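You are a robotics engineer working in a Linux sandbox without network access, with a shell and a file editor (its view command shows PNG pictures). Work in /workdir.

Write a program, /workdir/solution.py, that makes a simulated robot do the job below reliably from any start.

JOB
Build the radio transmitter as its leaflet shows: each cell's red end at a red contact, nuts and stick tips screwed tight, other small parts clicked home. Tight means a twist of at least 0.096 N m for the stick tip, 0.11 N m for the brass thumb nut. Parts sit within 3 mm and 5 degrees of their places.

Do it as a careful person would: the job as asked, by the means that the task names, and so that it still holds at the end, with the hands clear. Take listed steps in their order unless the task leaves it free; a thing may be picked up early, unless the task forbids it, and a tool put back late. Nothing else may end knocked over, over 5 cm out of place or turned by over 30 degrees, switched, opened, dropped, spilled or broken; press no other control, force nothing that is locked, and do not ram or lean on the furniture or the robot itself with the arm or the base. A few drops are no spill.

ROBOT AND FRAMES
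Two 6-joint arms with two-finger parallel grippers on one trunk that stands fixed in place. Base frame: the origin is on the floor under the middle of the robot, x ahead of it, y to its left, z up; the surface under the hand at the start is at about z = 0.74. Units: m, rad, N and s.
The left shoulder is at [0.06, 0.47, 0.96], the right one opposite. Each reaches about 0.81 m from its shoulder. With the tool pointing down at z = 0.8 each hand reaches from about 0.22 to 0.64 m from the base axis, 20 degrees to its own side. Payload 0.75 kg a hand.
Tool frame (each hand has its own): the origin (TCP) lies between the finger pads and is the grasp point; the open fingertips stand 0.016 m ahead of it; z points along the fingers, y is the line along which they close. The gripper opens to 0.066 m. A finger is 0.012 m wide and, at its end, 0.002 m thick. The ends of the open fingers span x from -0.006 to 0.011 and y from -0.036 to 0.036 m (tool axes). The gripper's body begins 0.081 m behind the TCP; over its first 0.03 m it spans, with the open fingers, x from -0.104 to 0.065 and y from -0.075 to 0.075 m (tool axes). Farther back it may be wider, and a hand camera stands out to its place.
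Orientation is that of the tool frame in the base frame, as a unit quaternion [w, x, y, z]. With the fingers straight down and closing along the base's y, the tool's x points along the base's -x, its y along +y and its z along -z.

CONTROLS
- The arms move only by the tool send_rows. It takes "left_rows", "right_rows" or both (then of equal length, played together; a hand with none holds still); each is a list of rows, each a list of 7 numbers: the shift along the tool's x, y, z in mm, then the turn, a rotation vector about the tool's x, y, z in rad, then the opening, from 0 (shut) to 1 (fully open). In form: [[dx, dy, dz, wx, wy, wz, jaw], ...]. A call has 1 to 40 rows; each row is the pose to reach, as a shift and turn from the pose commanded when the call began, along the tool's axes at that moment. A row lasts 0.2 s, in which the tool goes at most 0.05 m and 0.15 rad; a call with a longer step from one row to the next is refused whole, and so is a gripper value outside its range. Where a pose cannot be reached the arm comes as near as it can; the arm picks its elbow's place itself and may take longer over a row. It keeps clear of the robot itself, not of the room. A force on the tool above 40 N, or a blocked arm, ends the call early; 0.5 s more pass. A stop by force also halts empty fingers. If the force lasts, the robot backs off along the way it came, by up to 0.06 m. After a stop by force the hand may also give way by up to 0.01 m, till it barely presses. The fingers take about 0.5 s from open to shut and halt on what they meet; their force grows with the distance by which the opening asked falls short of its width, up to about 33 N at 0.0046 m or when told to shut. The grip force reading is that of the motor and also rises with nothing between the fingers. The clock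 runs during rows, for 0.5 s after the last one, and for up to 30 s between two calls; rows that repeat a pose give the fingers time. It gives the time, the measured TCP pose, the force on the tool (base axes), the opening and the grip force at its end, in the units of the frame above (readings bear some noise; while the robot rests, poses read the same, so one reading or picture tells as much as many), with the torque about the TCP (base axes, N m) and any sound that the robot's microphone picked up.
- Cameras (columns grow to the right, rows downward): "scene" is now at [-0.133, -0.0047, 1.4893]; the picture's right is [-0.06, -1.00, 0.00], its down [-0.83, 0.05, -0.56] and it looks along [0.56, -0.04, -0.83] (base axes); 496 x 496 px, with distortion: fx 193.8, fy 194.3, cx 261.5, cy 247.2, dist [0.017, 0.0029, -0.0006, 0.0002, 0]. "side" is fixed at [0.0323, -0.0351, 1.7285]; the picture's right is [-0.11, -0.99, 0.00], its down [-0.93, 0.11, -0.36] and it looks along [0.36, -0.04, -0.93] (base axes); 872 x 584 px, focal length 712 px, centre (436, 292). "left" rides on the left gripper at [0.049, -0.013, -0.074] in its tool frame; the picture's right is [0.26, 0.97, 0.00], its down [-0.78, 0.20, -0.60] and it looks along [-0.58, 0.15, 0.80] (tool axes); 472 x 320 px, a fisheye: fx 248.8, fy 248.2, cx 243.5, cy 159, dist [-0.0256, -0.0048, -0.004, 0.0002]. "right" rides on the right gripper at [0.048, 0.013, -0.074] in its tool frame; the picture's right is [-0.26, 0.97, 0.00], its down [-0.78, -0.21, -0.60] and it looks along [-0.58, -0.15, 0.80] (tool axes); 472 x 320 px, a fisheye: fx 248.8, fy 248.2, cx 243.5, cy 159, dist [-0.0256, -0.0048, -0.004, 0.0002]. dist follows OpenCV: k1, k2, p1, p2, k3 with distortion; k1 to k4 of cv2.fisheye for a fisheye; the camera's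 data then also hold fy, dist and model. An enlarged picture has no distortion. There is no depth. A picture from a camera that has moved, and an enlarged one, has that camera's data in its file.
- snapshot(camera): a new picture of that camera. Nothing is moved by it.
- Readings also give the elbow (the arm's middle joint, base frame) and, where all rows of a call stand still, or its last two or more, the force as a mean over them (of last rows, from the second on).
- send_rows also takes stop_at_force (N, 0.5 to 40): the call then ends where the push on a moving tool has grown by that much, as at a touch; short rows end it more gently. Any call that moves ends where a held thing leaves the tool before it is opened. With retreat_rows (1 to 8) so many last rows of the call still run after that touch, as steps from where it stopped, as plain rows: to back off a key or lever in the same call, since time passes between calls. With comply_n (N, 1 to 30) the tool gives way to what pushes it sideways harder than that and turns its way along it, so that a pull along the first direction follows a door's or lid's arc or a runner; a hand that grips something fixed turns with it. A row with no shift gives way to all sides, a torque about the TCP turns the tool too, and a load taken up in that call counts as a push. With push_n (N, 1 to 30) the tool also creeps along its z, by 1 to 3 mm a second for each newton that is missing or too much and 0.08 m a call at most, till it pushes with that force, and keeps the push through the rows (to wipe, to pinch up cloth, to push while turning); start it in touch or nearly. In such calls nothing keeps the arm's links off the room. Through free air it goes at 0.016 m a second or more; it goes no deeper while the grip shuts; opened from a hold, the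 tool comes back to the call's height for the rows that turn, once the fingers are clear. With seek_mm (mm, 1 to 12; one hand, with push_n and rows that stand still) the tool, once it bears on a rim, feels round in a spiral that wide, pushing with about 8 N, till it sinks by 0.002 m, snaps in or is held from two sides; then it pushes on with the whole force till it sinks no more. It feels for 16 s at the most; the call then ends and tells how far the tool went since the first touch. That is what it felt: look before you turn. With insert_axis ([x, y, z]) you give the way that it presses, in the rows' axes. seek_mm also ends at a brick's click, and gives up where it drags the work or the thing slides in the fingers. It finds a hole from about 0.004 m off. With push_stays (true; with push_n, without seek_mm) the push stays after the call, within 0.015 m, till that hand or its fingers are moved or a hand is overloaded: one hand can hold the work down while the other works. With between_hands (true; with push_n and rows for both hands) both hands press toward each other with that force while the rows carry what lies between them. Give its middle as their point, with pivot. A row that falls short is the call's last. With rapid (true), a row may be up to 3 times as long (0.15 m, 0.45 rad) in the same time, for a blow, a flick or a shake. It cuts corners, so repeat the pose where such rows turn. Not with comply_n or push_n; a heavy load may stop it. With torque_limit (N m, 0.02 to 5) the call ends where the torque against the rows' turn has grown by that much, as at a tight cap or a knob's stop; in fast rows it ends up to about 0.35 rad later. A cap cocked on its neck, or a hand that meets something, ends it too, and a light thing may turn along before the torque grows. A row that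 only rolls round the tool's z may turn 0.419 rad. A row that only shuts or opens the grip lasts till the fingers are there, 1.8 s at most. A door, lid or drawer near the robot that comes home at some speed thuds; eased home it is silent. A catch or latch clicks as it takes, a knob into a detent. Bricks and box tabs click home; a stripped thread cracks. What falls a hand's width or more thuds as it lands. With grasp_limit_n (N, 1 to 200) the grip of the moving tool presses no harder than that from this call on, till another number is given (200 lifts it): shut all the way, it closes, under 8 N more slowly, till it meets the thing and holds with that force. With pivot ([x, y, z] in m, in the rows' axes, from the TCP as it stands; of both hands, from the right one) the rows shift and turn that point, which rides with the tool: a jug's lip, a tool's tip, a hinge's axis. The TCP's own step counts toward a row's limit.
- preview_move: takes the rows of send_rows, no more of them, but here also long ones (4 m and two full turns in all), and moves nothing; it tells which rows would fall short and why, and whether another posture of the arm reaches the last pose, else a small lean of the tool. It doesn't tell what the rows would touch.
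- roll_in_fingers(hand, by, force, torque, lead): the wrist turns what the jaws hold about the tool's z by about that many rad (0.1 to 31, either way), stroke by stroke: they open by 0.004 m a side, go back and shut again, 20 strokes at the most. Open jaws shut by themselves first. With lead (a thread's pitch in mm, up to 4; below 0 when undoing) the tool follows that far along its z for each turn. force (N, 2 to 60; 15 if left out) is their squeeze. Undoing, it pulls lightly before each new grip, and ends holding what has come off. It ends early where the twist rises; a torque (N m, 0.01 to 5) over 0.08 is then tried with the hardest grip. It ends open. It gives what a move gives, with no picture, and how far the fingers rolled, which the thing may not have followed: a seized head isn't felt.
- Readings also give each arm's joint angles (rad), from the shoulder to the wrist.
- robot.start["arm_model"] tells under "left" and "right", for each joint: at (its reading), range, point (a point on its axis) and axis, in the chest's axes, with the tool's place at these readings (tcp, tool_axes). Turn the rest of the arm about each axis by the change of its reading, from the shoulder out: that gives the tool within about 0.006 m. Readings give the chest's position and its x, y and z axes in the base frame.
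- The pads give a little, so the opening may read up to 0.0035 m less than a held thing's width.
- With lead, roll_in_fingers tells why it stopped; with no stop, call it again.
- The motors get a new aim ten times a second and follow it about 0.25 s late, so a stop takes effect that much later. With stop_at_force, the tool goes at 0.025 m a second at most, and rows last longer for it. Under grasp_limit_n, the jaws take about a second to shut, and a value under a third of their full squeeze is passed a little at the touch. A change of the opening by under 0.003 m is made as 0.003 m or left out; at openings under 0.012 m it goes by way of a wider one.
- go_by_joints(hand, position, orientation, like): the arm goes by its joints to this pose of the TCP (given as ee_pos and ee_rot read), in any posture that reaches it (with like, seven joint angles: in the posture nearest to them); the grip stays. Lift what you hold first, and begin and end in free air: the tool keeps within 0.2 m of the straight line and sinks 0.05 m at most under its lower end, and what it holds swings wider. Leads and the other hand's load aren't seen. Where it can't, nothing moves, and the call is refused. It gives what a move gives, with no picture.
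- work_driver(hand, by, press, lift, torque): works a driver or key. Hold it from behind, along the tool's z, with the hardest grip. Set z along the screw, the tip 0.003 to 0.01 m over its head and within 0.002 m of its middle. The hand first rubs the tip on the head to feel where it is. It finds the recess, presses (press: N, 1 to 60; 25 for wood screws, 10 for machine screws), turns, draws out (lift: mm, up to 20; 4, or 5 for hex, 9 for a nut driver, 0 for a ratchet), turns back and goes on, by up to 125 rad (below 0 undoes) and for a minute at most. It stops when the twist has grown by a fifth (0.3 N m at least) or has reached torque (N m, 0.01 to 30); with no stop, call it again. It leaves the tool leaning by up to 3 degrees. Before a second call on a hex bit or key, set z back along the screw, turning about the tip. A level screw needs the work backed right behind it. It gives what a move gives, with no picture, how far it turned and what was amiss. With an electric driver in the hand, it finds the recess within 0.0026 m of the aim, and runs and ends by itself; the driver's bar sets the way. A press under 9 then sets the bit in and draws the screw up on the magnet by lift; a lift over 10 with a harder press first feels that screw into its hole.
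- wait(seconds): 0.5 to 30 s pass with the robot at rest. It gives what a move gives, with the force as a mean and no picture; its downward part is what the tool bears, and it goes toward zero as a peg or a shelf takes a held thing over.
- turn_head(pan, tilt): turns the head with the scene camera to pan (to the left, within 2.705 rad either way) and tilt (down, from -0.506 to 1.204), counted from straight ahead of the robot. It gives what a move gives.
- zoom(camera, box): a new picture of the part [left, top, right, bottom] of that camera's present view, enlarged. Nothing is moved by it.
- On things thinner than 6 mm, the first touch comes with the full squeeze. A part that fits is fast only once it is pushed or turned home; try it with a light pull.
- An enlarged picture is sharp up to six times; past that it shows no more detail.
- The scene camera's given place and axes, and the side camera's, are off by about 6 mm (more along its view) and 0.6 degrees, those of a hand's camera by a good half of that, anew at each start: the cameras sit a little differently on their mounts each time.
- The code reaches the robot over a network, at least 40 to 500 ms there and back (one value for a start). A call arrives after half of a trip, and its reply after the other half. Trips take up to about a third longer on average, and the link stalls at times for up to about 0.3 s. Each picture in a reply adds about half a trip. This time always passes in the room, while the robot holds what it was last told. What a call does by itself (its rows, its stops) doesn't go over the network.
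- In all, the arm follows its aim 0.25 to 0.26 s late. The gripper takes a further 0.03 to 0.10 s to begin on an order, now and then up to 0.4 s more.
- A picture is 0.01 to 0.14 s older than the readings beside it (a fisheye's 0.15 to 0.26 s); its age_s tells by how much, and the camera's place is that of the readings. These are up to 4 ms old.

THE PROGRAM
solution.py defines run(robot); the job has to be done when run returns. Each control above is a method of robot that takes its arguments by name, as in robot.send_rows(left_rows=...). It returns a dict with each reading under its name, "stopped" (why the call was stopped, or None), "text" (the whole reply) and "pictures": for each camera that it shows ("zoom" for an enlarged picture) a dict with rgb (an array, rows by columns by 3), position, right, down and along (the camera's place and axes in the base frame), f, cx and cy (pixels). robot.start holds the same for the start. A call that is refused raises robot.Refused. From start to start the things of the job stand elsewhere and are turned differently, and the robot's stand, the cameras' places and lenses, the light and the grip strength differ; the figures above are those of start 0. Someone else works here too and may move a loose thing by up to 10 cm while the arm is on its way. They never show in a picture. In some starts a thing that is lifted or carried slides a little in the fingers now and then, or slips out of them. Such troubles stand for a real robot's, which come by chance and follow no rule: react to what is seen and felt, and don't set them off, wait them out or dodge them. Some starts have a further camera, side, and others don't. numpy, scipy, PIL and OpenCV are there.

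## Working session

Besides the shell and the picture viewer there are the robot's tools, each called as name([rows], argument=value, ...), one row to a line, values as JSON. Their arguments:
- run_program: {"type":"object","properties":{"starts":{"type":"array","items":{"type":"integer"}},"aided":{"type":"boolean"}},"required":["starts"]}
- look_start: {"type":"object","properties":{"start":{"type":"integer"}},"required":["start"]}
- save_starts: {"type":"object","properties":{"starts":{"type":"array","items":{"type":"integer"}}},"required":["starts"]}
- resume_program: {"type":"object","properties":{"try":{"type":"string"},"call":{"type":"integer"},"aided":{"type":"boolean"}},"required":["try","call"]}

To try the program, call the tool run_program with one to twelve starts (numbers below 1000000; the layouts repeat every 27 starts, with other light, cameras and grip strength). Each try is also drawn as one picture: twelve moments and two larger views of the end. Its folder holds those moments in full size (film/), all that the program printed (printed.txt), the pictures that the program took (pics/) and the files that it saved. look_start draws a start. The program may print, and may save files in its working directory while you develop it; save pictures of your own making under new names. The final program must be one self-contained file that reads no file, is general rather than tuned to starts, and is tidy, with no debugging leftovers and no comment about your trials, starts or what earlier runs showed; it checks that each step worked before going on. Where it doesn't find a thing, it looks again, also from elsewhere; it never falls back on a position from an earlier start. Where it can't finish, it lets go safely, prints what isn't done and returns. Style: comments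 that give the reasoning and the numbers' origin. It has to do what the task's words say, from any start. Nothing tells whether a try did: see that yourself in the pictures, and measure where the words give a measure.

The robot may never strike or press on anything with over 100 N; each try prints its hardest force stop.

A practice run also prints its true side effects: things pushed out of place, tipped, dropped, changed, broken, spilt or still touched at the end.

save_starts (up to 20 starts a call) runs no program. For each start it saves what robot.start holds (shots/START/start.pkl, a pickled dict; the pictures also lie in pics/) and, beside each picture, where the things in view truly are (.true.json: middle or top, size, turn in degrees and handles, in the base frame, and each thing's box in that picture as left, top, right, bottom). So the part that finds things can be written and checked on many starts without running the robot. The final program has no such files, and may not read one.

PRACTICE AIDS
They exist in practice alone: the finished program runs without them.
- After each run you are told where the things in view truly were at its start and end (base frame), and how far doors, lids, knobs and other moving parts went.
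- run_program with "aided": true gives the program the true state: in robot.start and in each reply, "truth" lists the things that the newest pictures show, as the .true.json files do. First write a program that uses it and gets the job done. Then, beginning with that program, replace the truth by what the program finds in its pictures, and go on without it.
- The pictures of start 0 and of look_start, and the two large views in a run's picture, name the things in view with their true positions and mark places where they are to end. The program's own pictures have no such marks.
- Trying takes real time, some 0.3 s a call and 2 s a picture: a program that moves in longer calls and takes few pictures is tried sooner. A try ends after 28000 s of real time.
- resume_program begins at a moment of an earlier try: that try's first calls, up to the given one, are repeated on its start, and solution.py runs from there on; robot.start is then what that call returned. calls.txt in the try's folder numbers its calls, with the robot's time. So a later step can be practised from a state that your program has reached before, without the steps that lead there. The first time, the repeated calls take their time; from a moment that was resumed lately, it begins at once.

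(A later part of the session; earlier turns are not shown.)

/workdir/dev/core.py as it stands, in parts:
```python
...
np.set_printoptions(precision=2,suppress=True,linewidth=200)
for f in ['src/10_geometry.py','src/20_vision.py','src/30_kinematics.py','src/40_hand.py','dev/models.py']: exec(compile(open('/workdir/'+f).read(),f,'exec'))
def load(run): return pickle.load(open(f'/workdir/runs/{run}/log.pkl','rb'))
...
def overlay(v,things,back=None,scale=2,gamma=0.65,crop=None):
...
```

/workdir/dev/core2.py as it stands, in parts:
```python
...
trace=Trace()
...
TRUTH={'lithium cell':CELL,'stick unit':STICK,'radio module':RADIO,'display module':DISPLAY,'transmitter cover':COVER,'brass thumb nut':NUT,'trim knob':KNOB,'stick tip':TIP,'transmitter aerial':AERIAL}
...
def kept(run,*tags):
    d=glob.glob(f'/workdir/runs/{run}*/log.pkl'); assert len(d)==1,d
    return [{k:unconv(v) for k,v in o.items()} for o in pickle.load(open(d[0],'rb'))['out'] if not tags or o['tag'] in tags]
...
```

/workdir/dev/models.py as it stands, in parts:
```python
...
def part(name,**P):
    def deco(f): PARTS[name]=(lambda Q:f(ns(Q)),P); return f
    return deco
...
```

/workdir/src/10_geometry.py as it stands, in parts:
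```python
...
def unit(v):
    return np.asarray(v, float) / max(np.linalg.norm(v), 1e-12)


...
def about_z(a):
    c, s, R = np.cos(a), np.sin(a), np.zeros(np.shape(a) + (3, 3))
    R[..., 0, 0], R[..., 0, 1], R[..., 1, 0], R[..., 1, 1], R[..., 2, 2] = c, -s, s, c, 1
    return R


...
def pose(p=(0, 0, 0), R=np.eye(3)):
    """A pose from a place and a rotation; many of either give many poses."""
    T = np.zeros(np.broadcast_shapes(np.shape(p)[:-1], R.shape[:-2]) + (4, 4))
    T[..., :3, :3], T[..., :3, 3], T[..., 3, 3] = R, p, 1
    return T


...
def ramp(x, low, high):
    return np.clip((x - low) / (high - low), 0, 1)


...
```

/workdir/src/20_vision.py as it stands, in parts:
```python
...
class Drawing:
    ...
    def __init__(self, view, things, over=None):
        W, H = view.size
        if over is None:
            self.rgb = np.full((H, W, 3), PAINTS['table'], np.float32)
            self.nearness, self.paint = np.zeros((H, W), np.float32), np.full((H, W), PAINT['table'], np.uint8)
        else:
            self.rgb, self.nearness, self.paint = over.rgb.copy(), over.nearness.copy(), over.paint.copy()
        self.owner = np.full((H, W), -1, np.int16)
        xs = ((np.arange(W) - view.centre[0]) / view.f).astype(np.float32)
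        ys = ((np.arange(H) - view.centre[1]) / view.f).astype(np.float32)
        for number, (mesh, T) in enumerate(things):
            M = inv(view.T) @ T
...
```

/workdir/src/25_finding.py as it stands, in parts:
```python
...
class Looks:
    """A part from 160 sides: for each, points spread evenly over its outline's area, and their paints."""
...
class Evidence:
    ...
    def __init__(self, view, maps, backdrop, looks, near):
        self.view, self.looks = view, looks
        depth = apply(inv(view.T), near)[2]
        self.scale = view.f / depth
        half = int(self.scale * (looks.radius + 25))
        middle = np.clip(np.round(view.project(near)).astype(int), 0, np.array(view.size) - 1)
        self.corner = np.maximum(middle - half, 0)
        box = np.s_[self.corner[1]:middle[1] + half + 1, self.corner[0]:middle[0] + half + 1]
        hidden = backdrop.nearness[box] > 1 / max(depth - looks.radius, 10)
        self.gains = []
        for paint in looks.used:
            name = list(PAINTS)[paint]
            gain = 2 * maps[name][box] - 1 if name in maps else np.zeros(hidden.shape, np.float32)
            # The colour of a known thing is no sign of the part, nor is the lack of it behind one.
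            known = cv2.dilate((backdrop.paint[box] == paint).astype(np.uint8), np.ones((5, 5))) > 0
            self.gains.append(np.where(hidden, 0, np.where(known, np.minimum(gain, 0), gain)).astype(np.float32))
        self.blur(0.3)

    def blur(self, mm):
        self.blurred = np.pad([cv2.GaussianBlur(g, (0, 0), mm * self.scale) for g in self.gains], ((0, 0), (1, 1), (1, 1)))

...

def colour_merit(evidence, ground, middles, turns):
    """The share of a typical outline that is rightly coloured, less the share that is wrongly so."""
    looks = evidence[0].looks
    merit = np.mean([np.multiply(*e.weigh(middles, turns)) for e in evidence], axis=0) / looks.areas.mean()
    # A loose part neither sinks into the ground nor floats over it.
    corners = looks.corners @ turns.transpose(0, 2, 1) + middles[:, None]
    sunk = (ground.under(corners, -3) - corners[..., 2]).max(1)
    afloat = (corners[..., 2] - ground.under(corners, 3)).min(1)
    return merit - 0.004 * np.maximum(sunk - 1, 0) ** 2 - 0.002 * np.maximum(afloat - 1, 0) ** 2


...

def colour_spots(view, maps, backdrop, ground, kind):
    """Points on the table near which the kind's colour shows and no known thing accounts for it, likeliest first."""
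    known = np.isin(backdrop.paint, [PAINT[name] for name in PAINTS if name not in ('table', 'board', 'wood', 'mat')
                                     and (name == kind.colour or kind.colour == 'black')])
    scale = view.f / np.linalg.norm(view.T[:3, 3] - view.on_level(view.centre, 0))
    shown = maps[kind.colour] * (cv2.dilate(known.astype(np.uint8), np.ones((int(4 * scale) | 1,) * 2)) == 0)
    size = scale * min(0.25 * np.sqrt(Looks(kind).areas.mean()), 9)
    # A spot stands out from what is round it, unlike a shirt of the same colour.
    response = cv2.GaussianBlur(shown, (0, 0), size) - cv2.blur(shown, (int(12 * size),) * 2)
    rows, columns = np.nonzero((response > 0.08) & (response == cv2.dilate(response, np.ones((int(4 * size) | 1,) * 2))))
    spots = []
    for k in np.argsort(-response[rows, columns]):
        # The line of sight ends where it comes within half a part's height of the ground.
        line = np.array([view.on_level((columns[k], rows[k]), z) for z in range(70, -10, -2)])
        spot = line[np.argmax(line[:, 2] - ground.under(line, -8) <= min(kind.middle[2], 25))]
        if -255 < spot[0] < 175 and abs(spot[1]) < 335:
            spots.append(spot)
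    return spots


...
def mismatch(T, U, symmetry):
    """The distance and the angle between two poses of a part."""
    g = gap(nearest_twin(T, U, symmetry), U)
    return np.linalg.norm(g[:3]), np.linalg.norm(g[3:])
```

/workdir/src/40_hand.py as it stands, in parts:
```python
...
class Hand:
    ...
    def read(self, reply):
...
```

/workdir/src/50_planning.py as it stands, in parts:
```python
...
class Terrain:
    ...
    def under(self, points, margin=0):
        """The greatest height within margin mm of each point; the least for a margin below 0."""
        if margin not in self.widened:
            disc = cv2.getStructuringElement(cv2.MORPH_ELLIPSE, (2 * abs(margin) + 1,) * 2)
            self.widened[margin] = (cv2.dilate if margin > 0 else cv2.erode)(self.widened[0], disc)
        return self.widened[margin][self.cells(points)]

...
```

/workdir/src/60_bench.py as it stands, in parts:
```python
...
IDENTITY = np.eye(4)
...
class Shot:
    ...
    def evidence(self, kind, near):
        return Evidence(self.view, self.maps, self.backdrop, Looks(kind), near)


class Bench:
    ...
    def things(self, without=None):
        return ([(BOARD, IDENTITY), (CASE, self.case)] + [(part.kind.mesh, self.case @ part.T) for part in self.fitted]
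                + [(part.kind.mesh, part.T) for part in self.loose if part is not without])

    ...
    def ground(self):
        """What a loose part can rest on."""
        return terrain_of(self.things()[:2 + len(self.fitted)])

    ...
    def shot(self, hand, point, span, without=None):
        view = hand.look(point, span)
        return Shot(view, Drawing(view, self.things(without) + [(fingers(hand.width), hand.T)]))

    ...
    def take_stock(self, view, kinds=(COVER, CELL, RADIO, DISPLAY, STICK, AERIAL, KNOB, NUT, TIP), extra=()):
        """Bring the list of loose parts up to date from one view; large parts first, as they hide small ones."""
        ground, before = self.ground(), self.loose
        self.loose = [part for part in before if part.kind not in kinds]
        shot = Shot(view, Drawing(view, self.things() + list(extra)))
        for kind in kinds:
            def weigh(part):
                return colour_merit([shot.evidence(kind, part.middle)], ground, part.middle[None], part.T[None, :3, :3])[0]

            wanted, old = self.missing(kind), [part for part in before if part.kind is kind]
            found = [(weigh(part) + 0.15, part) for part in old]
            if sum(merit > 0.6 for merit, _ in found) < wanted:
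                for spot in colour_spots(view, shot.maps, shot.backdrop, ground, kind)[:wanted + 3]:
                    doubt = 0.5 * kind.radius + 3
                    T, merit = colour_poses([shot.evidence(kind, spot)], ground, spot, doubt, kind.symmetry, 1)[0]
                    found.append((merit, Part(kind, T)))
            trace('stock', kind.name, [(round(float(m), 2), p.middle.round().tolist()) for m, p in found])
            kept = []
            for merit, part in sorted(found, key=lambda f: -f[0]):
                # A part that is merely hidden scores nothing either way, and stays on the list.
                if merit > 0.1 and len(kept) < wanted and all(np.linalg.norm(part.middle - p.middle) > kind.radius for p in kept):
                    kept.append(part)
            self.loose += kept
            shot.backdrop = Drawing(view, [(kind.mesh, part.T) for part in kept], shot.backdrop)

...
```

View /tmp/m.png

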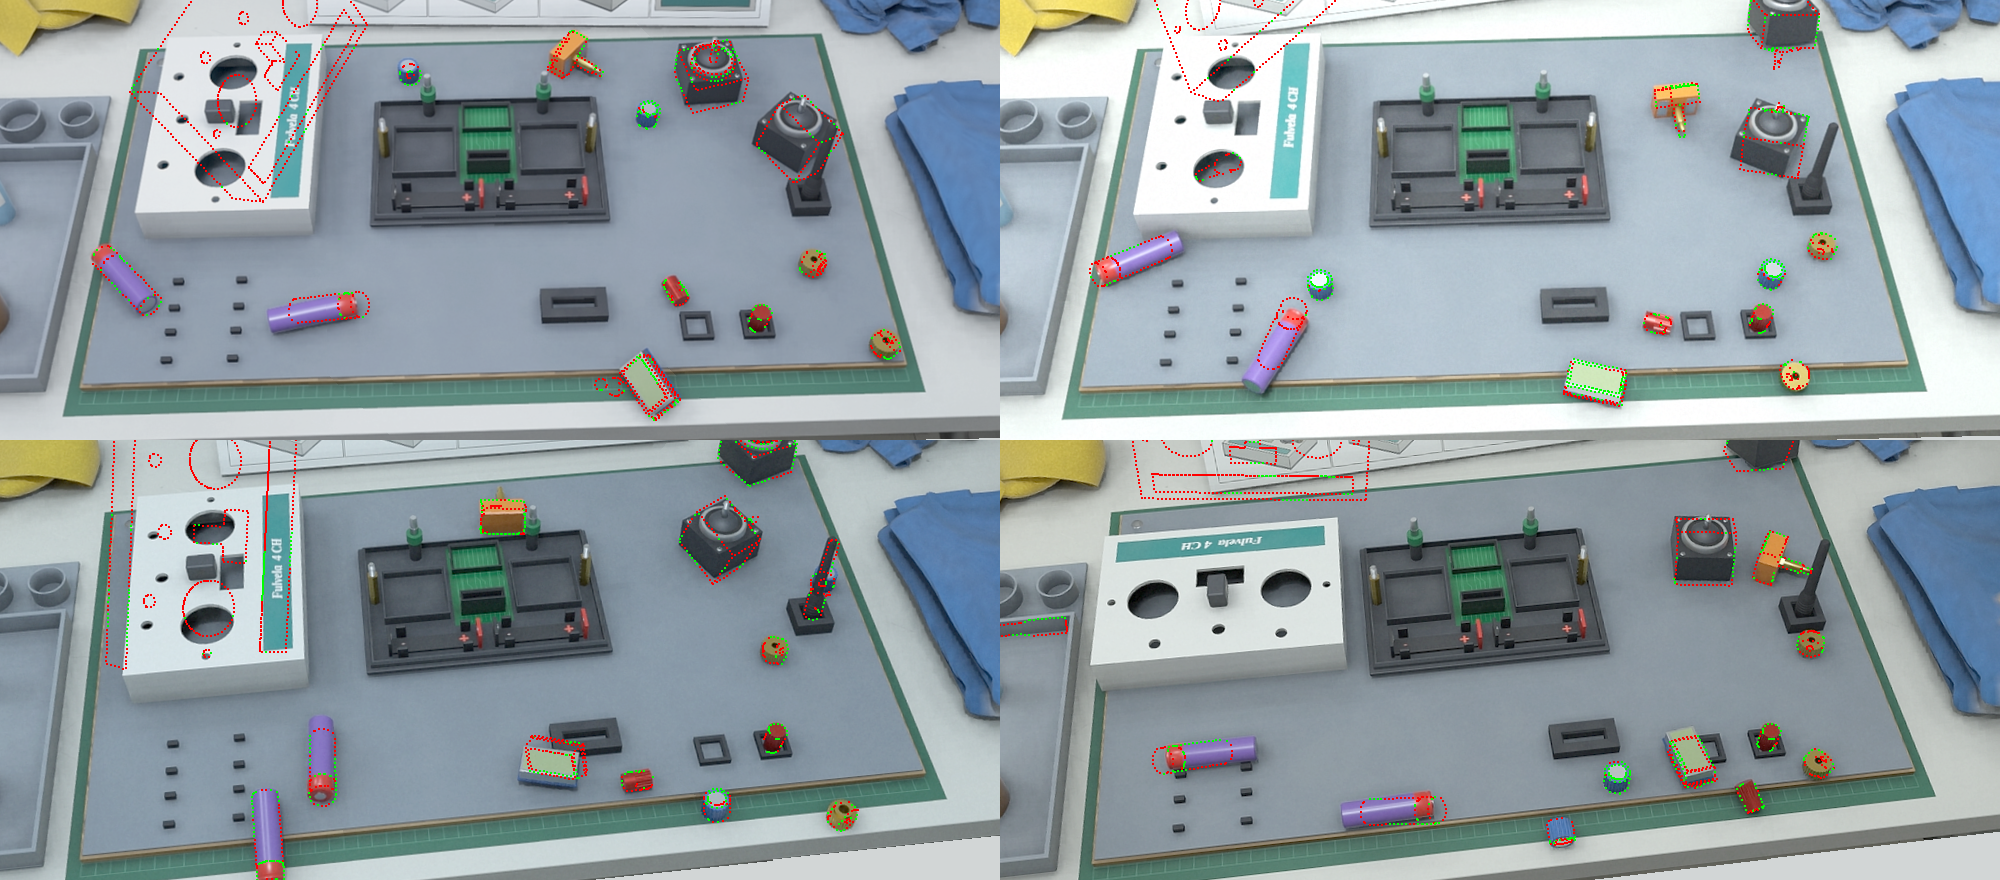

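```bash
cd /workdir && python3 - <<'E'
s=open('src/25_finding.py').read()
a=s.index("def colour_merit"); b=s.index("def colour_spots")
s=s[:a]+'''def unsteadiness(kind, turns):
    """The angle between each attitude and the nearest in which the part stands or lies still on the level."""
    up = turns[..., 2, :]
    tilts = np.array([0] + [max(rest) for rest in kind.rests]) * DEG
    angle = np.abs(np.arccos(up[..., 2:].clip(-1, 1)) - tilts).min(-1)
    return np.maximum(angle, np.arccos(np.abs(up).max(-1).clip(0, 1))) if kind.symmetry else angle


def colour_merit(kind, evidence, ground, middles, turns, lenience=0.0):
    """The share of a typical outline that is rightly coloured, less the share that is wrongly so."""
    looks = Looks(kind)
    merit = np.mean([(gain + lenience) * area for gain, area in (e.weigh(middles, turns) for e in evidence)], axis=0)
    # A loose part neither sinks into the ground nor floats over it, and it seldom leans.
    corners = looks.corners @ turns.transpose(0, 2, 1) + middles[:, None]
    sunk = (ground.under(corners, -3) - corners[..., 2]).max(1)
    afloat = (corners[..., 2] - ground.under(corners, 3)).min(1)
    return (merit / looks.areas.mean() - 0.004 * np.maximum(sunk - 1, 0) ** 2 - 0.002 * np.maximum(afloat - 1, 0) ** 2
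            - 0.12 * ramp(unsteadiness(kind, turns), 0, 20 * DEG))


def colour_poses(kind, evidence, ground, near, most=3):
    """The distinct poses that best explain the colours round a point, best first, with their merits.

    With several views the point is about the part's middle; with one it is any spot of its colour.
    """
    looks, rng, doubt = Looks(kind), np.random.default_rng(0), min(4 + 0.2 * kind.radius, 10)
    rests = Rotation.from_euler('xy', [UPRIGHT] + kind.rests, degrees=True).as_matrix()
    turns = np.concatenate([Rotation.random(1000, random_state=0).as_matrix(),
                            about_z(rng.uniform(0, 2 * np.pi, 3000)) @ rests[rng.integers(len(rests), size=3000)]])
    middles = near + rng.normal(size=(len(turns), 3)) * (0.3 if len(evidence) == 1 else 0.7) * doubt
    if len(evidence) == 1:
        coloured = looks.points[looks.used[looks.paints] == PAINT[kind.colour]]
        middles -= np.einsum('nij,nj->ni', turns, rng.choice(coloured, len(turns)))
        # One view tells no distance; the part lies where the line of sight sets it on the ground.
        sight = unit(near - evidence[0].view.T[:3, 3])
        middles += np.outer(ground.under(near, -8) - (turns[:, 2] @ looks.corners.T).min(1) - middles[:, 2], sight / sight[2])
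    keep = 60
    for step in (1.0, 0.8, 0.6, 0.45, 0.35, 0.25, 0.18, 0.12, 0.08):
        for e in evidence:
            e.blur(max(0.4 * step * doubt, 0.3))
        # Blur dilutes a colour, which must not favour the poses with the smallest outline.
        merit = colour_merit(kind, evidence, ground, middles, turns, max(0.6 * step - 0.1, 0))
        # Each line of descent goes on by itself, so that different attitudes stay in the race.
        best = np.argsort(-merit)[:keep] if step == 1 else merit.reshape(-1, 20).argmax(1) + 20 * np.arange(len(merit) // 20)
        best = best[np.argsort(-merit[best])[:keep]]
        found, keep = (middles[best], turns[best], merit[best]), max(int(0.8 * keep), 16)
        jolt = rng.normal(size=(len(best), 20, 6)) * step * rng.uniform(0.2, 1, (len(best), 20, 1))
        jolt[:, 0], jolt[:, :10, 2:5] = 0, 0            # half of the trials only slide and spin on the level
        middles = (found[0][:, None] + doubt * jolt[..., :3]).reshape(-1, 3)
        turns = (Rotation.from_rotvec(min(0.35, 1.2 * doubt / kind.radius) * jolt[..., 3:].reshape(-1, 3)).as_matrix()
                 @ np.repeat(found[1], 20, 0))
    poses = []
    for middle, turn, merit in zip(*found):
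        T = pose(middle - turn @ kind.middle, turn)
        if all(mismatch(T, other, kind.symmetry)[1] > 25 * DEG for other, _ in poses):
            poses.append((T, merit))
    return poses[:most]


'''+s[b:]
s=s.replace("half = int(self.scale * (looks.radius + 25))","half = int(self.scale * (2 * looks.radius + 15))")
open('src/25_finding.py','w').write(s)
s=open('src/60_bench.py').read()
s=s.replace("colour_merit([shot.evidence(kind, part.middle)], ground,","colour_merit(kind, [shot.evidence(kind, part.middle)], ground,")
s=s.replace('''                    doubt = 0.5 * kind.radius + 3
                    T, merit = colour_poses([shot.evidence(kind, spot)], ground, spot, doubt, kind.symmetry, 1)[0]
''','''                    T, merit = colour_poses(kind, [shot.evidence(kind, spot)], ground, spot, 1)[0]
''')
open('src/60_bench.py','w').write(s)
s=open('src/20_vision.py').read()
s=s.replace("self.rgb = np.full((H, W, 3), PAINTS['table'], np.float32)","self.rgb = np.full((H, W, 3), 193, np.float32)")
open('src/20_vision.py','w').write(s)
E
cat > dev/t_stock.py <<'E'
exec(open('/workdir/dev/core2.py').read())
trace.quiet=('stock',) if len(sys.argv)>3 else ()
ims=[]
for run in sys.argv[2:]:
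    o=kept(run,'overview')[0]; B=Bench.__new__(Bench); B.case=IDENTITY; B.fitted=[]; B.loose=[]; t0=time.time(); B.take_stock(o['view']); txt=''
    truth=kept(run,'measure')[0]['truth']+o['truth']
    for p in B.loose:
        c=[(np.linalg.norm(np.array(t['centre'])*1000-o['o']-p.middle),t['tilt']) for t in o['truth'] if TRUTH.get(t['name']) is p.kind]
        if c:
            d,tl=min(c); my=np.arccos(p.T[2,2])/DEG
            if d>3 or (abs(my-tl)>15 and p.kind is not CELL): txt+=' %s d%.0f t%d/%d;'%(p.kind.name,d,my,tl)
    print(run,len(B.loose),'%.0fs'%(time.time()-t0),txt)
    ims.append(overlay(o['view'],B.things()[2:],scale=1)[30:530,60:1060])
if len(ims)%2: ims.append(ims[0]*0)
cv2.imwrite(sys.argv[1],cv2.resize(np.vstack([np.hstack(ims[i:i+2]) for i in range(0,len(ims),2)]),None,fx=0.85,fy=0.85,interpolation=cv2.INTER_AREA))
E
(python3 dev/t_stock.py /tmp/m.png 028_start{81,83,102,107} > /tmp/o1 & python3 dev/t_stock.py /tmp/m2.png 028_start{84,93,98,106} >/tmp/o2; wait); cat /tmp/o1 /tmp/o2
```

```text
028_start81 14 11s  cover d4 t3/0; display d9 t4/48; stick unit d9 t89/0; aerial d266 t89/0;
028_start83 13 7s  cover d6 t2/0; stick unit d8 t89/0; stick unit d6 t89/17; aerial d47 t88/0; thumb nut d4 t87/0; thumb nut d1 t0/20;
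028_start102 14 7s  cell d5 t94/14; cell d6 t91/0; thumb nut d2 t1/180; thumb nut d4 t89/0;
028_start107 14 6s  cover d13 t3/0; stick unit d6 t0/15; aerial d633 t93/0; trim knob d3 t89/90; stick tip d2 t90/57;
028_start84 14 11s  cover d16 t6/0; radio module d2 t85/0; aerial d63 t89/0;
028_start93 14 7s  cover d4 t2/0; aerial d405 t97/0; thumb nut d4 t89/0; stick tip d3 t87/66;
028_start98 13 8s  aerial d663 t90/0; thumb nut d4 t89/0; thumb nut d6 t92/0; stick tip d3 t88/90;
028_start106 14 6s  trim knob d5 t1/0; thumb nut d3 t0/90;/workdir/dev/t_stock.py:10: RuntimeWarning: invalid value encountered in arccos
  d,tl=min(c); my=np.arccos(p.T[2,2])/DEG
/workdir/dev/t_stock.py:10: RuntimeWarning: invalid value encountered in arccos
  d,tl=min(c); my=np.arccos(p.T[2,2])/DEG
```

```bash
cd /workdir && ls && wc -l src/*.py dev/*.py && cat src/00_head.py src/10_geometry.py src/15_kit.py
```

```text
__pycache__
dev
mont.py
old
pics
runs
shots
show_truth.py
solution.py
src
start0
summ.py
    15 src/00_head.py
   176 src/10_geometry.py
   121 src/15_kit.py
   273 src/20_vision.py
   181 src/25_finding.py
    69 src/30_kinematics.py
   311 src/40_hand.py
   232 src/50_planning.py
   274 src/60_bench.py
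    61 dev/base.py
   102 dev/core.py
    70 dev/core2.py
   185 dev/exp.py
     6 dev/ld.py
    78 dev/models.py
     8 dev/sheet.py
    11 dev/show.py
    15 dev/t_stock.py
  2188 total
"""Builds the radio transmitter kit with two arms, in the order of its leaflet.

The head camera finds the board, the case and the loose parts. Each hand camera first measures, on
the case, where its own arm truly is, and then measures each part before and after it is gripped.
A planner picks the hand and the grip, and sets a part down in between where it has to be turned
over or handed across. Parts are seated by feel, and every step is checked in a picture.
"""

import functools
import itertools
from dataclasses import dataclass

import cv2
import numpy as np
from scipy.spatial.transform import Rotation
# ----------------------------------------------------------------------------------------------
# Rigid motions. Poses are 4 x 4 matrices, lengths are in mm and angles in rad throughout.
# ----------------------------------------------------------------------------------------------

DEG = np.pi / 180
EX, EY, EZ = np.eye(3)


def unit(v):
    return np.asarray(v, float) / max(np.linalg.norm(v), 1e-12)


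def rot(v):
    """Rotation matrix of a rotation vector."""
    return cv2.Rodrigues(np.asarray(v, float))[0]


def about_y(a):
    """The rotation matrix for an angle, or one for each of many."""
    c, s, R = np.cos(a), np.sin(a), np.zeros(np.shape(a) + (3, 3))
    R[..., 0, 0], R[..., 0, 2], R[..., 2, 0], R[..., 2, 2], R[..., 1, 1] = c, s, -s, c, 1
    return R


def about_z(a):
    c, s, R = np.cos(a), np.sin(a), np.zeros(np.shape(a) + (3, 3))
    R[..., 0, 0], R[..., 0, 1], R[..., 1, 0], R[..., 1, 1], R[..., 2, 2] = c, -s, s, c, 1
    return R


def rotvec(R):
    return Rotation.from_matrix(R).as_rotvec()


def angle_between(a, b):
    return float(np.arccos(np.clip(unit(a) @ unit(b), -1, 1)))


def swing(a, b):
    """The smallest rotation that takes direction a to direction b."""
    axis = np.cross(a, b)
    if np.linalg.norm(axis) < 1e-9:
        axis = np.cross(a, EX if abs(unit(a)[0]) < 0.9 else EY)
    return rot(unit(axis) * angle_between(a, b))


def pose(p=(0, 0, 0), R=np.eye(3)):
    """A pose from a place and a rotation; many of either give many poses."""
    T = np.zeros(np.broadcast_shapes(np.shape(p)[:-1], R.shape[:-2]) + (4, 4))
    T[..., :3, :3], T[..., :3, 3], T[..., 3, 3] = R, p, 1
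    return T


def inv(T):
    return pose(-T[:3, :3].T @ T[:3, 3], T[:3, :3].T)


def apply(T, points):
    return np.asarray(points, float) @ T[:3, :3].T + T[:3, 3]


def shifted(T, d):
    return pose(T[:3, 3] + d, T[:3, :3])


def about(pivot, R):
    """The motion that turns everything by R about a point."""
    return pose(pivot - R @ pivot, R)


def nudged(T, d):
    """T shifted by d[:3] and turned about its own origin by d[3:], both in the outer axes."""
    return pose(T[:3, 3] + d[:3], rot(d[3:]) @ T[:3, :3])


def gap(T, U):
    """The nudge that takes T to U."""
    return np.r_[U[:3, 3] - T[:3, 3], rotvec(U[:3, :3] @ T[:3, :3].T)]


def ramp(x, low, high):
    return np.clip((x - low) / (high - low), 0, 1)


def skew(v):
    return np.array([[0, -v[2], v[1]], [v[2], 0, -v[0]], [-v[1], v[0], 0]])


def spread(mm, degrees, axes=None):
    """Covariance of a nudge with these standard deviations (one or three each) along the axes."""
    C = np.diag(np.r_[np.ones(3) * mm, np.ones(3) * degrees * DEG] ** 2)
    if axes is None:
        return C
    A = np.kron(np.eye(2), axes)
    return A @ C @ A.T


# ----------------------------------------------------------------------------------------------
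# Shapes: a mesh is a list of convex pieces, which can be drawn and have edges to look for.
# ----------------------------------------------------------------------------------------------

# The kit's colours, as the cameras show them on a level face.
PAINTS = dict(table=(190, 195, 195), board=(112, 128, 148), wood=(140, 105, 60), mat=(55, 115, 95),
              black=(52, 54, 62), hole=(25, 26, 30), metal=(170, 175, 185), white=(235, 238, 240),
              green=(45, 125, 75), teal=(50, 145, 145), lime=(180, 215, 160), blue=(70, 118, 205),
              purple=(125, 85, 200), red=(190, 40, 40), orange=(250, 165, 95), gold=(205, 180, 70),
              brass=(150, 120, 45), bore=(70, 60, 30))
PAINT = {name: number for number, name in enumerate(PAINTS)}


class Piece:
    """The convex solid between a lower and an upper ring of points (counter-clockwise from above).

    On a round piece the edges between the side faces count only where they form the outline.
    """

    def __init__(self, low, high, colour, top=None, bottom=None, is_round=False):
        self.low, self.high, self.is_round = np.array(low, float), np.array(high, float), is_round
        self.colours = colour, top or colour, bottom or colour

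    def moved(self, T):
        return Piece(apply(T, self.low), apply(T, self.high), *self.colours, self.is_round)


def ring(points, z):
    return np.c_[points, np.full(len(points), z)]


def oblong(x, y, dx, dy, z):
    return ring(np.array([[-1, -1], [1, -1], [1, 1], [-1, 1]]) * [dx / 2, dy / 2] + [x, y], z)


def block(x, y, dx, dy, z0, z1, colour, top=None):
    return Piece(oblong(x, y, dx, dy, z0), oblong(x, y, dx, dy, z1), colour, top)


def rod(r, z0, z1, colour, at=(0, 0), r1=None, sides=24, top=None, bottom=None, phase=0.0):
    a = phase + np.arange(sides) * 2 * np.pi / sides
    circle = np.c_[np.cos(a), np.sin(a)]
    return Piece(ring(circle * r + at, z0), ring(circle * (r if r1 is None else r1) + at, z1),
                 colour, top, bottom, sides > 8)


def fence(x, y, dx, dy, wall, z0, z1, colour):
    """Four walls round an opening of dx by dy."""
    return ([block(x + s * (dx + wall) / 2, y, wall, dy + 2 * wall, z0, z1, colour) for s in (-1, 1)]
            + [block(x, y + s * (dy + wall) / 2, dx, wall, z0, z1, colour) for s in (-1, 1)])


class Mesh:
    def __init__(self, pieces):
        self.pieces = pieces
        self.faces, colours, ends, sides, smooth = [], [], [], [], []
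        for piece in pieces:
            low, high, n, k = piece.low, piece.high, len(piece.low), len(self.faces)
            self.faces += [high, low[::-1]]
            colours += [piece.colours[1], piece.colours[2]] + [piece.colours[0]] * n
            for i in range(n):
                j = (i + 1) % n
                self.faces.append(np.array([low[i], low[j], high[j], high[i]]))
                ends += [(high[i], high[j]), (low[i], low[j]), (low[j], high[j])]
                sides += [(k + 2 + i, k), (k + 2 + i, k + 1), (k + 2 + i, k + 2 + j)]
                smooth += [False, False, piece.is_round]
        self.paints, self.ends = np.array([PAINT[c] for c in colours]), np.array(ends)
        self.colours = np.array([PAINTS[c] for c in colours], np.float32)
        self.sides, self.smooth = np.array(sides), np.array(smooth)
        self.normals = np.array([unit(np.cross(f[len(f) // 2] - f[0], f[3 * len(f) // 4] - f[len(f) // 4]))
                                 for f in self.faces])
        self.levels = np.array([n @ f.mean(0) for n, f in zip(self.normals, self.faces)])
        self.points = np.vstack(self.faces)
        self.first = np.cumsum([0] + [len(f) for f in self.faces])

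    def contains(self, points):
        outside = points @ self.normals.T > self.levels
        starts = np.cumsum([0] + [len(piece.low) + 2 for piece in self.pieces[:-1]])
        return ~np.logical_or.reduceat(outside, starts, axis=1).all(1)
# ----------------------------------------------------------------------------------------------
# The kit. Sizes are measured in hand-camera pictures, to about 0.3 mm. The bench frame has its
# origin on the board's top under the case's middle, x towards the leaflet and y to the left.
# A part's own frame has its origin in the middle of its underside, z up as it is fitted.
# ----------------------------------------------------------------------------------------------

TABLE = -8.0                                # the board is this thick
BOARD_X, BOARD_Y = (-200, 138), (-299, 299)


def board_pieces():
    pieces = [block(-31.8, 0, 337.2, 597.6, TABLE + 1, 0, 'wood', top='board'),
              block(-35.5, 0, 369, 619.2, TABLE, TABLE + 1, 'mat')]
    pieces += fence(-50, -255, 17, 17, 6, 0, 12, 'black')           # holds the aerial
    pieces += fence(-145, -60, 7.4, 31.4, 9.2, 0, 8.4, 'black')     # for the display
    for y in (-150, -195):                                          # for the stick tips
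        pieces += fence(-165, y, 15, 15, 4, 0, 5, 'black')
    return pieces + [block(x + a * 11.9, 215 + b * 22.3, 3.8, 4.3, 0, 4.7, 'black')     # cradles for the cells
                     for x in (-170, -125) for a in (-1, 1) for b in (-1, 1)]


def case_pieces():
    pieces = [block(0, 0, 132, 190, 0, 5.5, 'black'), block(15, 0, 84, 46, 5.5, 5.6, 'green')]
    pieces += fence(0, 0, 120, 178.3, 2.1, 5.5, 11.4, 'black')      # the rim that centres the cover
    pieces += fence(42, 0, 25, 37, 2.1, 5.6, 11.5, 'black')         # the radio's socket
    pieces += fence(-12, 0, 8, 32, 1.6, 5.6, 23, 'black') + [block(-12, 0, 8, 32, 5.6, 16, 'hole')]     # the display's
    for s in (1, -1):
        pieces += fence(6, s * 52, 47, 47, 2.2, 5.5, 11.5, 'black')                     # a stick unit's
        pot, stud, y = (51, s * 48), (6, s * 84), s * 41
        pieces += [rod(4.9, 5.5, 27.4, 'black', pot), rod(6.5, 27.4, 33.6, 'green', pot),
                   rod(2.9, 33.6, 50.4, 'metal', pot),
                   rod(4.35, 5.5, 37, 'brass', stud, sides=6, phase=np.pi / 6), rod(2.4, 37, 47.8, 'metal', stud)]
        # A cell's bay: its bed, a red contact at the -y end, a black one, and four clips.
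        pieces += [block(-44, y, 13.9, 66.5, 5.5, 8.6, 'black'), block(-44, y - 34.6, 17.5, 2.65, 5.5, 21.4, 'red'),
                   block(-44, y + 34.6, 17.5, 2.65, 5.5, 21.4, 'black')]
        pieces += [block(-44 + a * 10.9, y + b * 25, 2, 7.5, 5.5, 17.9, 'black') for a in (1, -1) for b in (1, -1)]
    return pieces


def cover_pieces():
    """Holes are drawn as thin dark discs."""
    pieces = [block(0, 0, 132, 190, 0, 34, 'metal', top='white'), block(10, 0, 20, 12, 34, 50, 'black'),
              block(-47, 0, 21.7, 167, 34, 34.05, 'teal'), block(-12, 0, 18.3, 37.2, 34, 34.05, 'black'),
              rod(4.9, 34, 34.05, 'hole', (42, 0), sides=12)]
    for s in (1, -1):
        pieces += [rod(19.8, 34, 34.05, 'black', (6, s * 52), sides=32), rod(3, 34, 34.05, 'black', (6, s * 84), sides=12),
                   rod(4.4, 34, 34.05, 'hole', (51, s * 48), sides=12)]
    return pieces


def finger_pieces(opening):
    """The fingers in the tool frame: wedges that thicken towards the gripper's body."""
    def section(s, x0, x1, inner, outer, z):
        return oblong((x0 + x1) / 2, s * (opening + inner + outer) / 2, x1 - x0, outer - inner, z)

    return [piece for s in (1, -1) for piece in (
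        Piece(section(s, -17, 18, 2.5, 27, -36), section(s, -1.5, 9, 0, 2.2, 16), 'black'),
        Piece(section(s, -25, 22, 5, 42, -81), section(s, -17, 18, 2.5, 27, -36), 'black'))]


BOARD, CASE = Mesh(board_pieces()), Mesh(case_pieces())
# Room kept for what stands round the board: the leaflet, the tray and its bottles, the shirts.
SURROUNDINGS = Mesh([block(265, 60, 200, 440, TABLE, 300, 'table'), block(-40, 522, 380, 400, TABLE, 22, 'table'),
                     block(-40, 560, 380, 400, TABLE, 100, 'table'), block(-50, -535, 260, 400, TABLE, 35, 'table'),
                     block(220, -520, 280, 400, TABLE, 70, 'table')])
UPRIGHT, LYING, UPSIDE_DOWN = (0, 0), (0, 90), (0, 180)


@dataclass(eq=False)
class Kind:
    name: str
    pieces: list
    colour: str         # what it is told by
    symmetry: int       # in how many turns about z it looks and fits the same; 0 if it is round
    pinches: list       # places for the pads: (point, axis along which they close, width, price)
    rests: list         # attitudes that it keeps on the board, in degrees about x and about y
    rights: float       # from so many degrees it falls back upright; half of its tipping angle
    seats: list         # its places in the case
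    entry: float        # how far above its seat it may first touch

    def __post_init__(self):
        self.mesh = Mesh(self.pieces)
        self.corners = np.unique(self.mesh.points.round(1), axis=0)
        self.middle = (self.corners.min(0) + self.corners.max(0)) / 2
        self.radius = np.linalg.norm(self.corners - self.middle, axis=1).max()


def pair(x, y, z, R=np.eye(3)):
    return [pose((x, y, z), R), pose((x, -y, z), R)]


CELL = Kind('cell', [rod(9, 0, 52, 'purple', bottom='metal'), rod(9, 52, 64.6, 'red', top='metal')], 'purple', 0,
            [((0, 0, 32.3), EY, 18, 0)], [LYING], 0,
            [shifted(T, 32.3 * EY) for T in pair(-44, 41, 17.6, rot(90 * DEG * EX))], 12.8)    # red end towards -y
STICK = Kind('stick unit', [block(0, 0, 46, 46, 0, 29.5, 'black'), rod(18.3, 29.5, 34.5, 'metal', top='white', sides=32),
                            rod(15.5, 34.5, 34.6, 'black', sides=32), rod(2.8, 34.5, 49.5, 'black', sides=12),
                            rod(2.2, 49.5, 57, 'metal', sides=12)], 'black', 4,
             [((0, 0, 21), EY, 46, 0)], [UPRIGHT, LYING], 25, pair(6, 52, 5.5), 6)
RADIO = Kind('radio module', [Piece(oblong(0, 0, 21, 33, 0), oblong(0, 0, 24, 36, 1.5), 'orange'),
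                              block(0, 0, 24, 36, 1.5, 16, 'orange'), rod(3.8, 16, 35, 'gold', sides=12),
                              rod(2.4, 35, 43, 'gold', sides=12)], 'orange', 2,
             [((0, 0, 11), EY, 36, 0), ((0, 0, 11), EX, 24, 0)]
             + [((0, 0, 25), about_z(a * DEG) @ EY, 7.6, 0.2) for a in (0, 45, 90, 135)],
             [UPRIGHT, LYING, (90, 0)], 22, [pose((42, 0, 5.5))], 6)
DISPLAY = Kind('display', [block(0, 0, 6, 30, 0, 7, 'black'), block(0, 0, 24, 42, 7, 8.6, 'blue'),
                           block(0, 0, 21.4, 39.4, 8.6, 19, 'metal', top='white'),
                           block(0, 0, 17, 36, 19, 19.05, 'lime')], 'lime', 2,
               [((0, 0, 16), EX, 21.4, 0), ((0, 0, 16), EY, 39.4, 0)], [UPRIGHT, LYING, UPSIDE_DOWN], 0,
               [pose((-12, 0, 16))], 7)
COVER = Kind('cover', cover_pieces(), 'teal', 1, [((10, 0, 44), EX, 20, 0), ((10, 0, 44), EY, 12, 0.3)], [UPRIGHT], 0,
             [pose((0, 0, 5.5))], 14)
NUT = Kind('thumb nut', [rod(6, 0, 3.5, 'gold'), rod(9.85, 3.5, 13, 'gold'), rod(2.8, 13, 13.05, 'bore', sides=12),
                         rod(3.6, -0.05, 0, 'bore', sides=12)], 'gold', 0,
           [((0, 0, 8.5), EY, 19.7, 0)], [UPRIGHT, LYING, UPSIDE_DOWN], 20, pair(6, 84, 39.5), 8.3)
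KNOB = Kind('trim knob', [rod(9, 0, 15, 'blue'), rod(6.4, 15, 15.2, 'metal'), rod(3, -0.05, 0, 'hole', sides=12)], 'blue', 0,
            [((0, 0, 8.5), EY, 18, 0)], [UPRIGHT, LYING, UPSIDE_DOWN], 25, pair(51, 48, 40.5), 10)
TIP = Kind('stick tip', [rod(6.3, 0, 8, 'red'), rod(6.6, 8, 20, 'red'), rod(2.8, -0.05, 0, 'hole', sides=12)], 'red', 0,
           [((0, 0, 13), EY, 13.2, 0)], [UPRIGHT, LYING, UPSIDE_DOWN], 15, pair(6, 52, 55), 7.5)
AERIAL = Kind('aerial', [rod(6.4, 0, 26, 'black'), rod(6.4, 26, 34, 'black', r1=4.5), rod(4.5, 34, 91, 'black', r1=3.8)],
              'black', 0, [((0, 0, 20), EY, 12.8, 0), ((0, 0, 45), EY, 8.8, 0.8)], [LYING], 0, [pose((42, 0, 40.5))], 8)
LEAFLET = CELL, STICK, RADIO, DISPLAY, COVER, NUT, KNOB, TIP, AERIAL        # in the order of its steps
```

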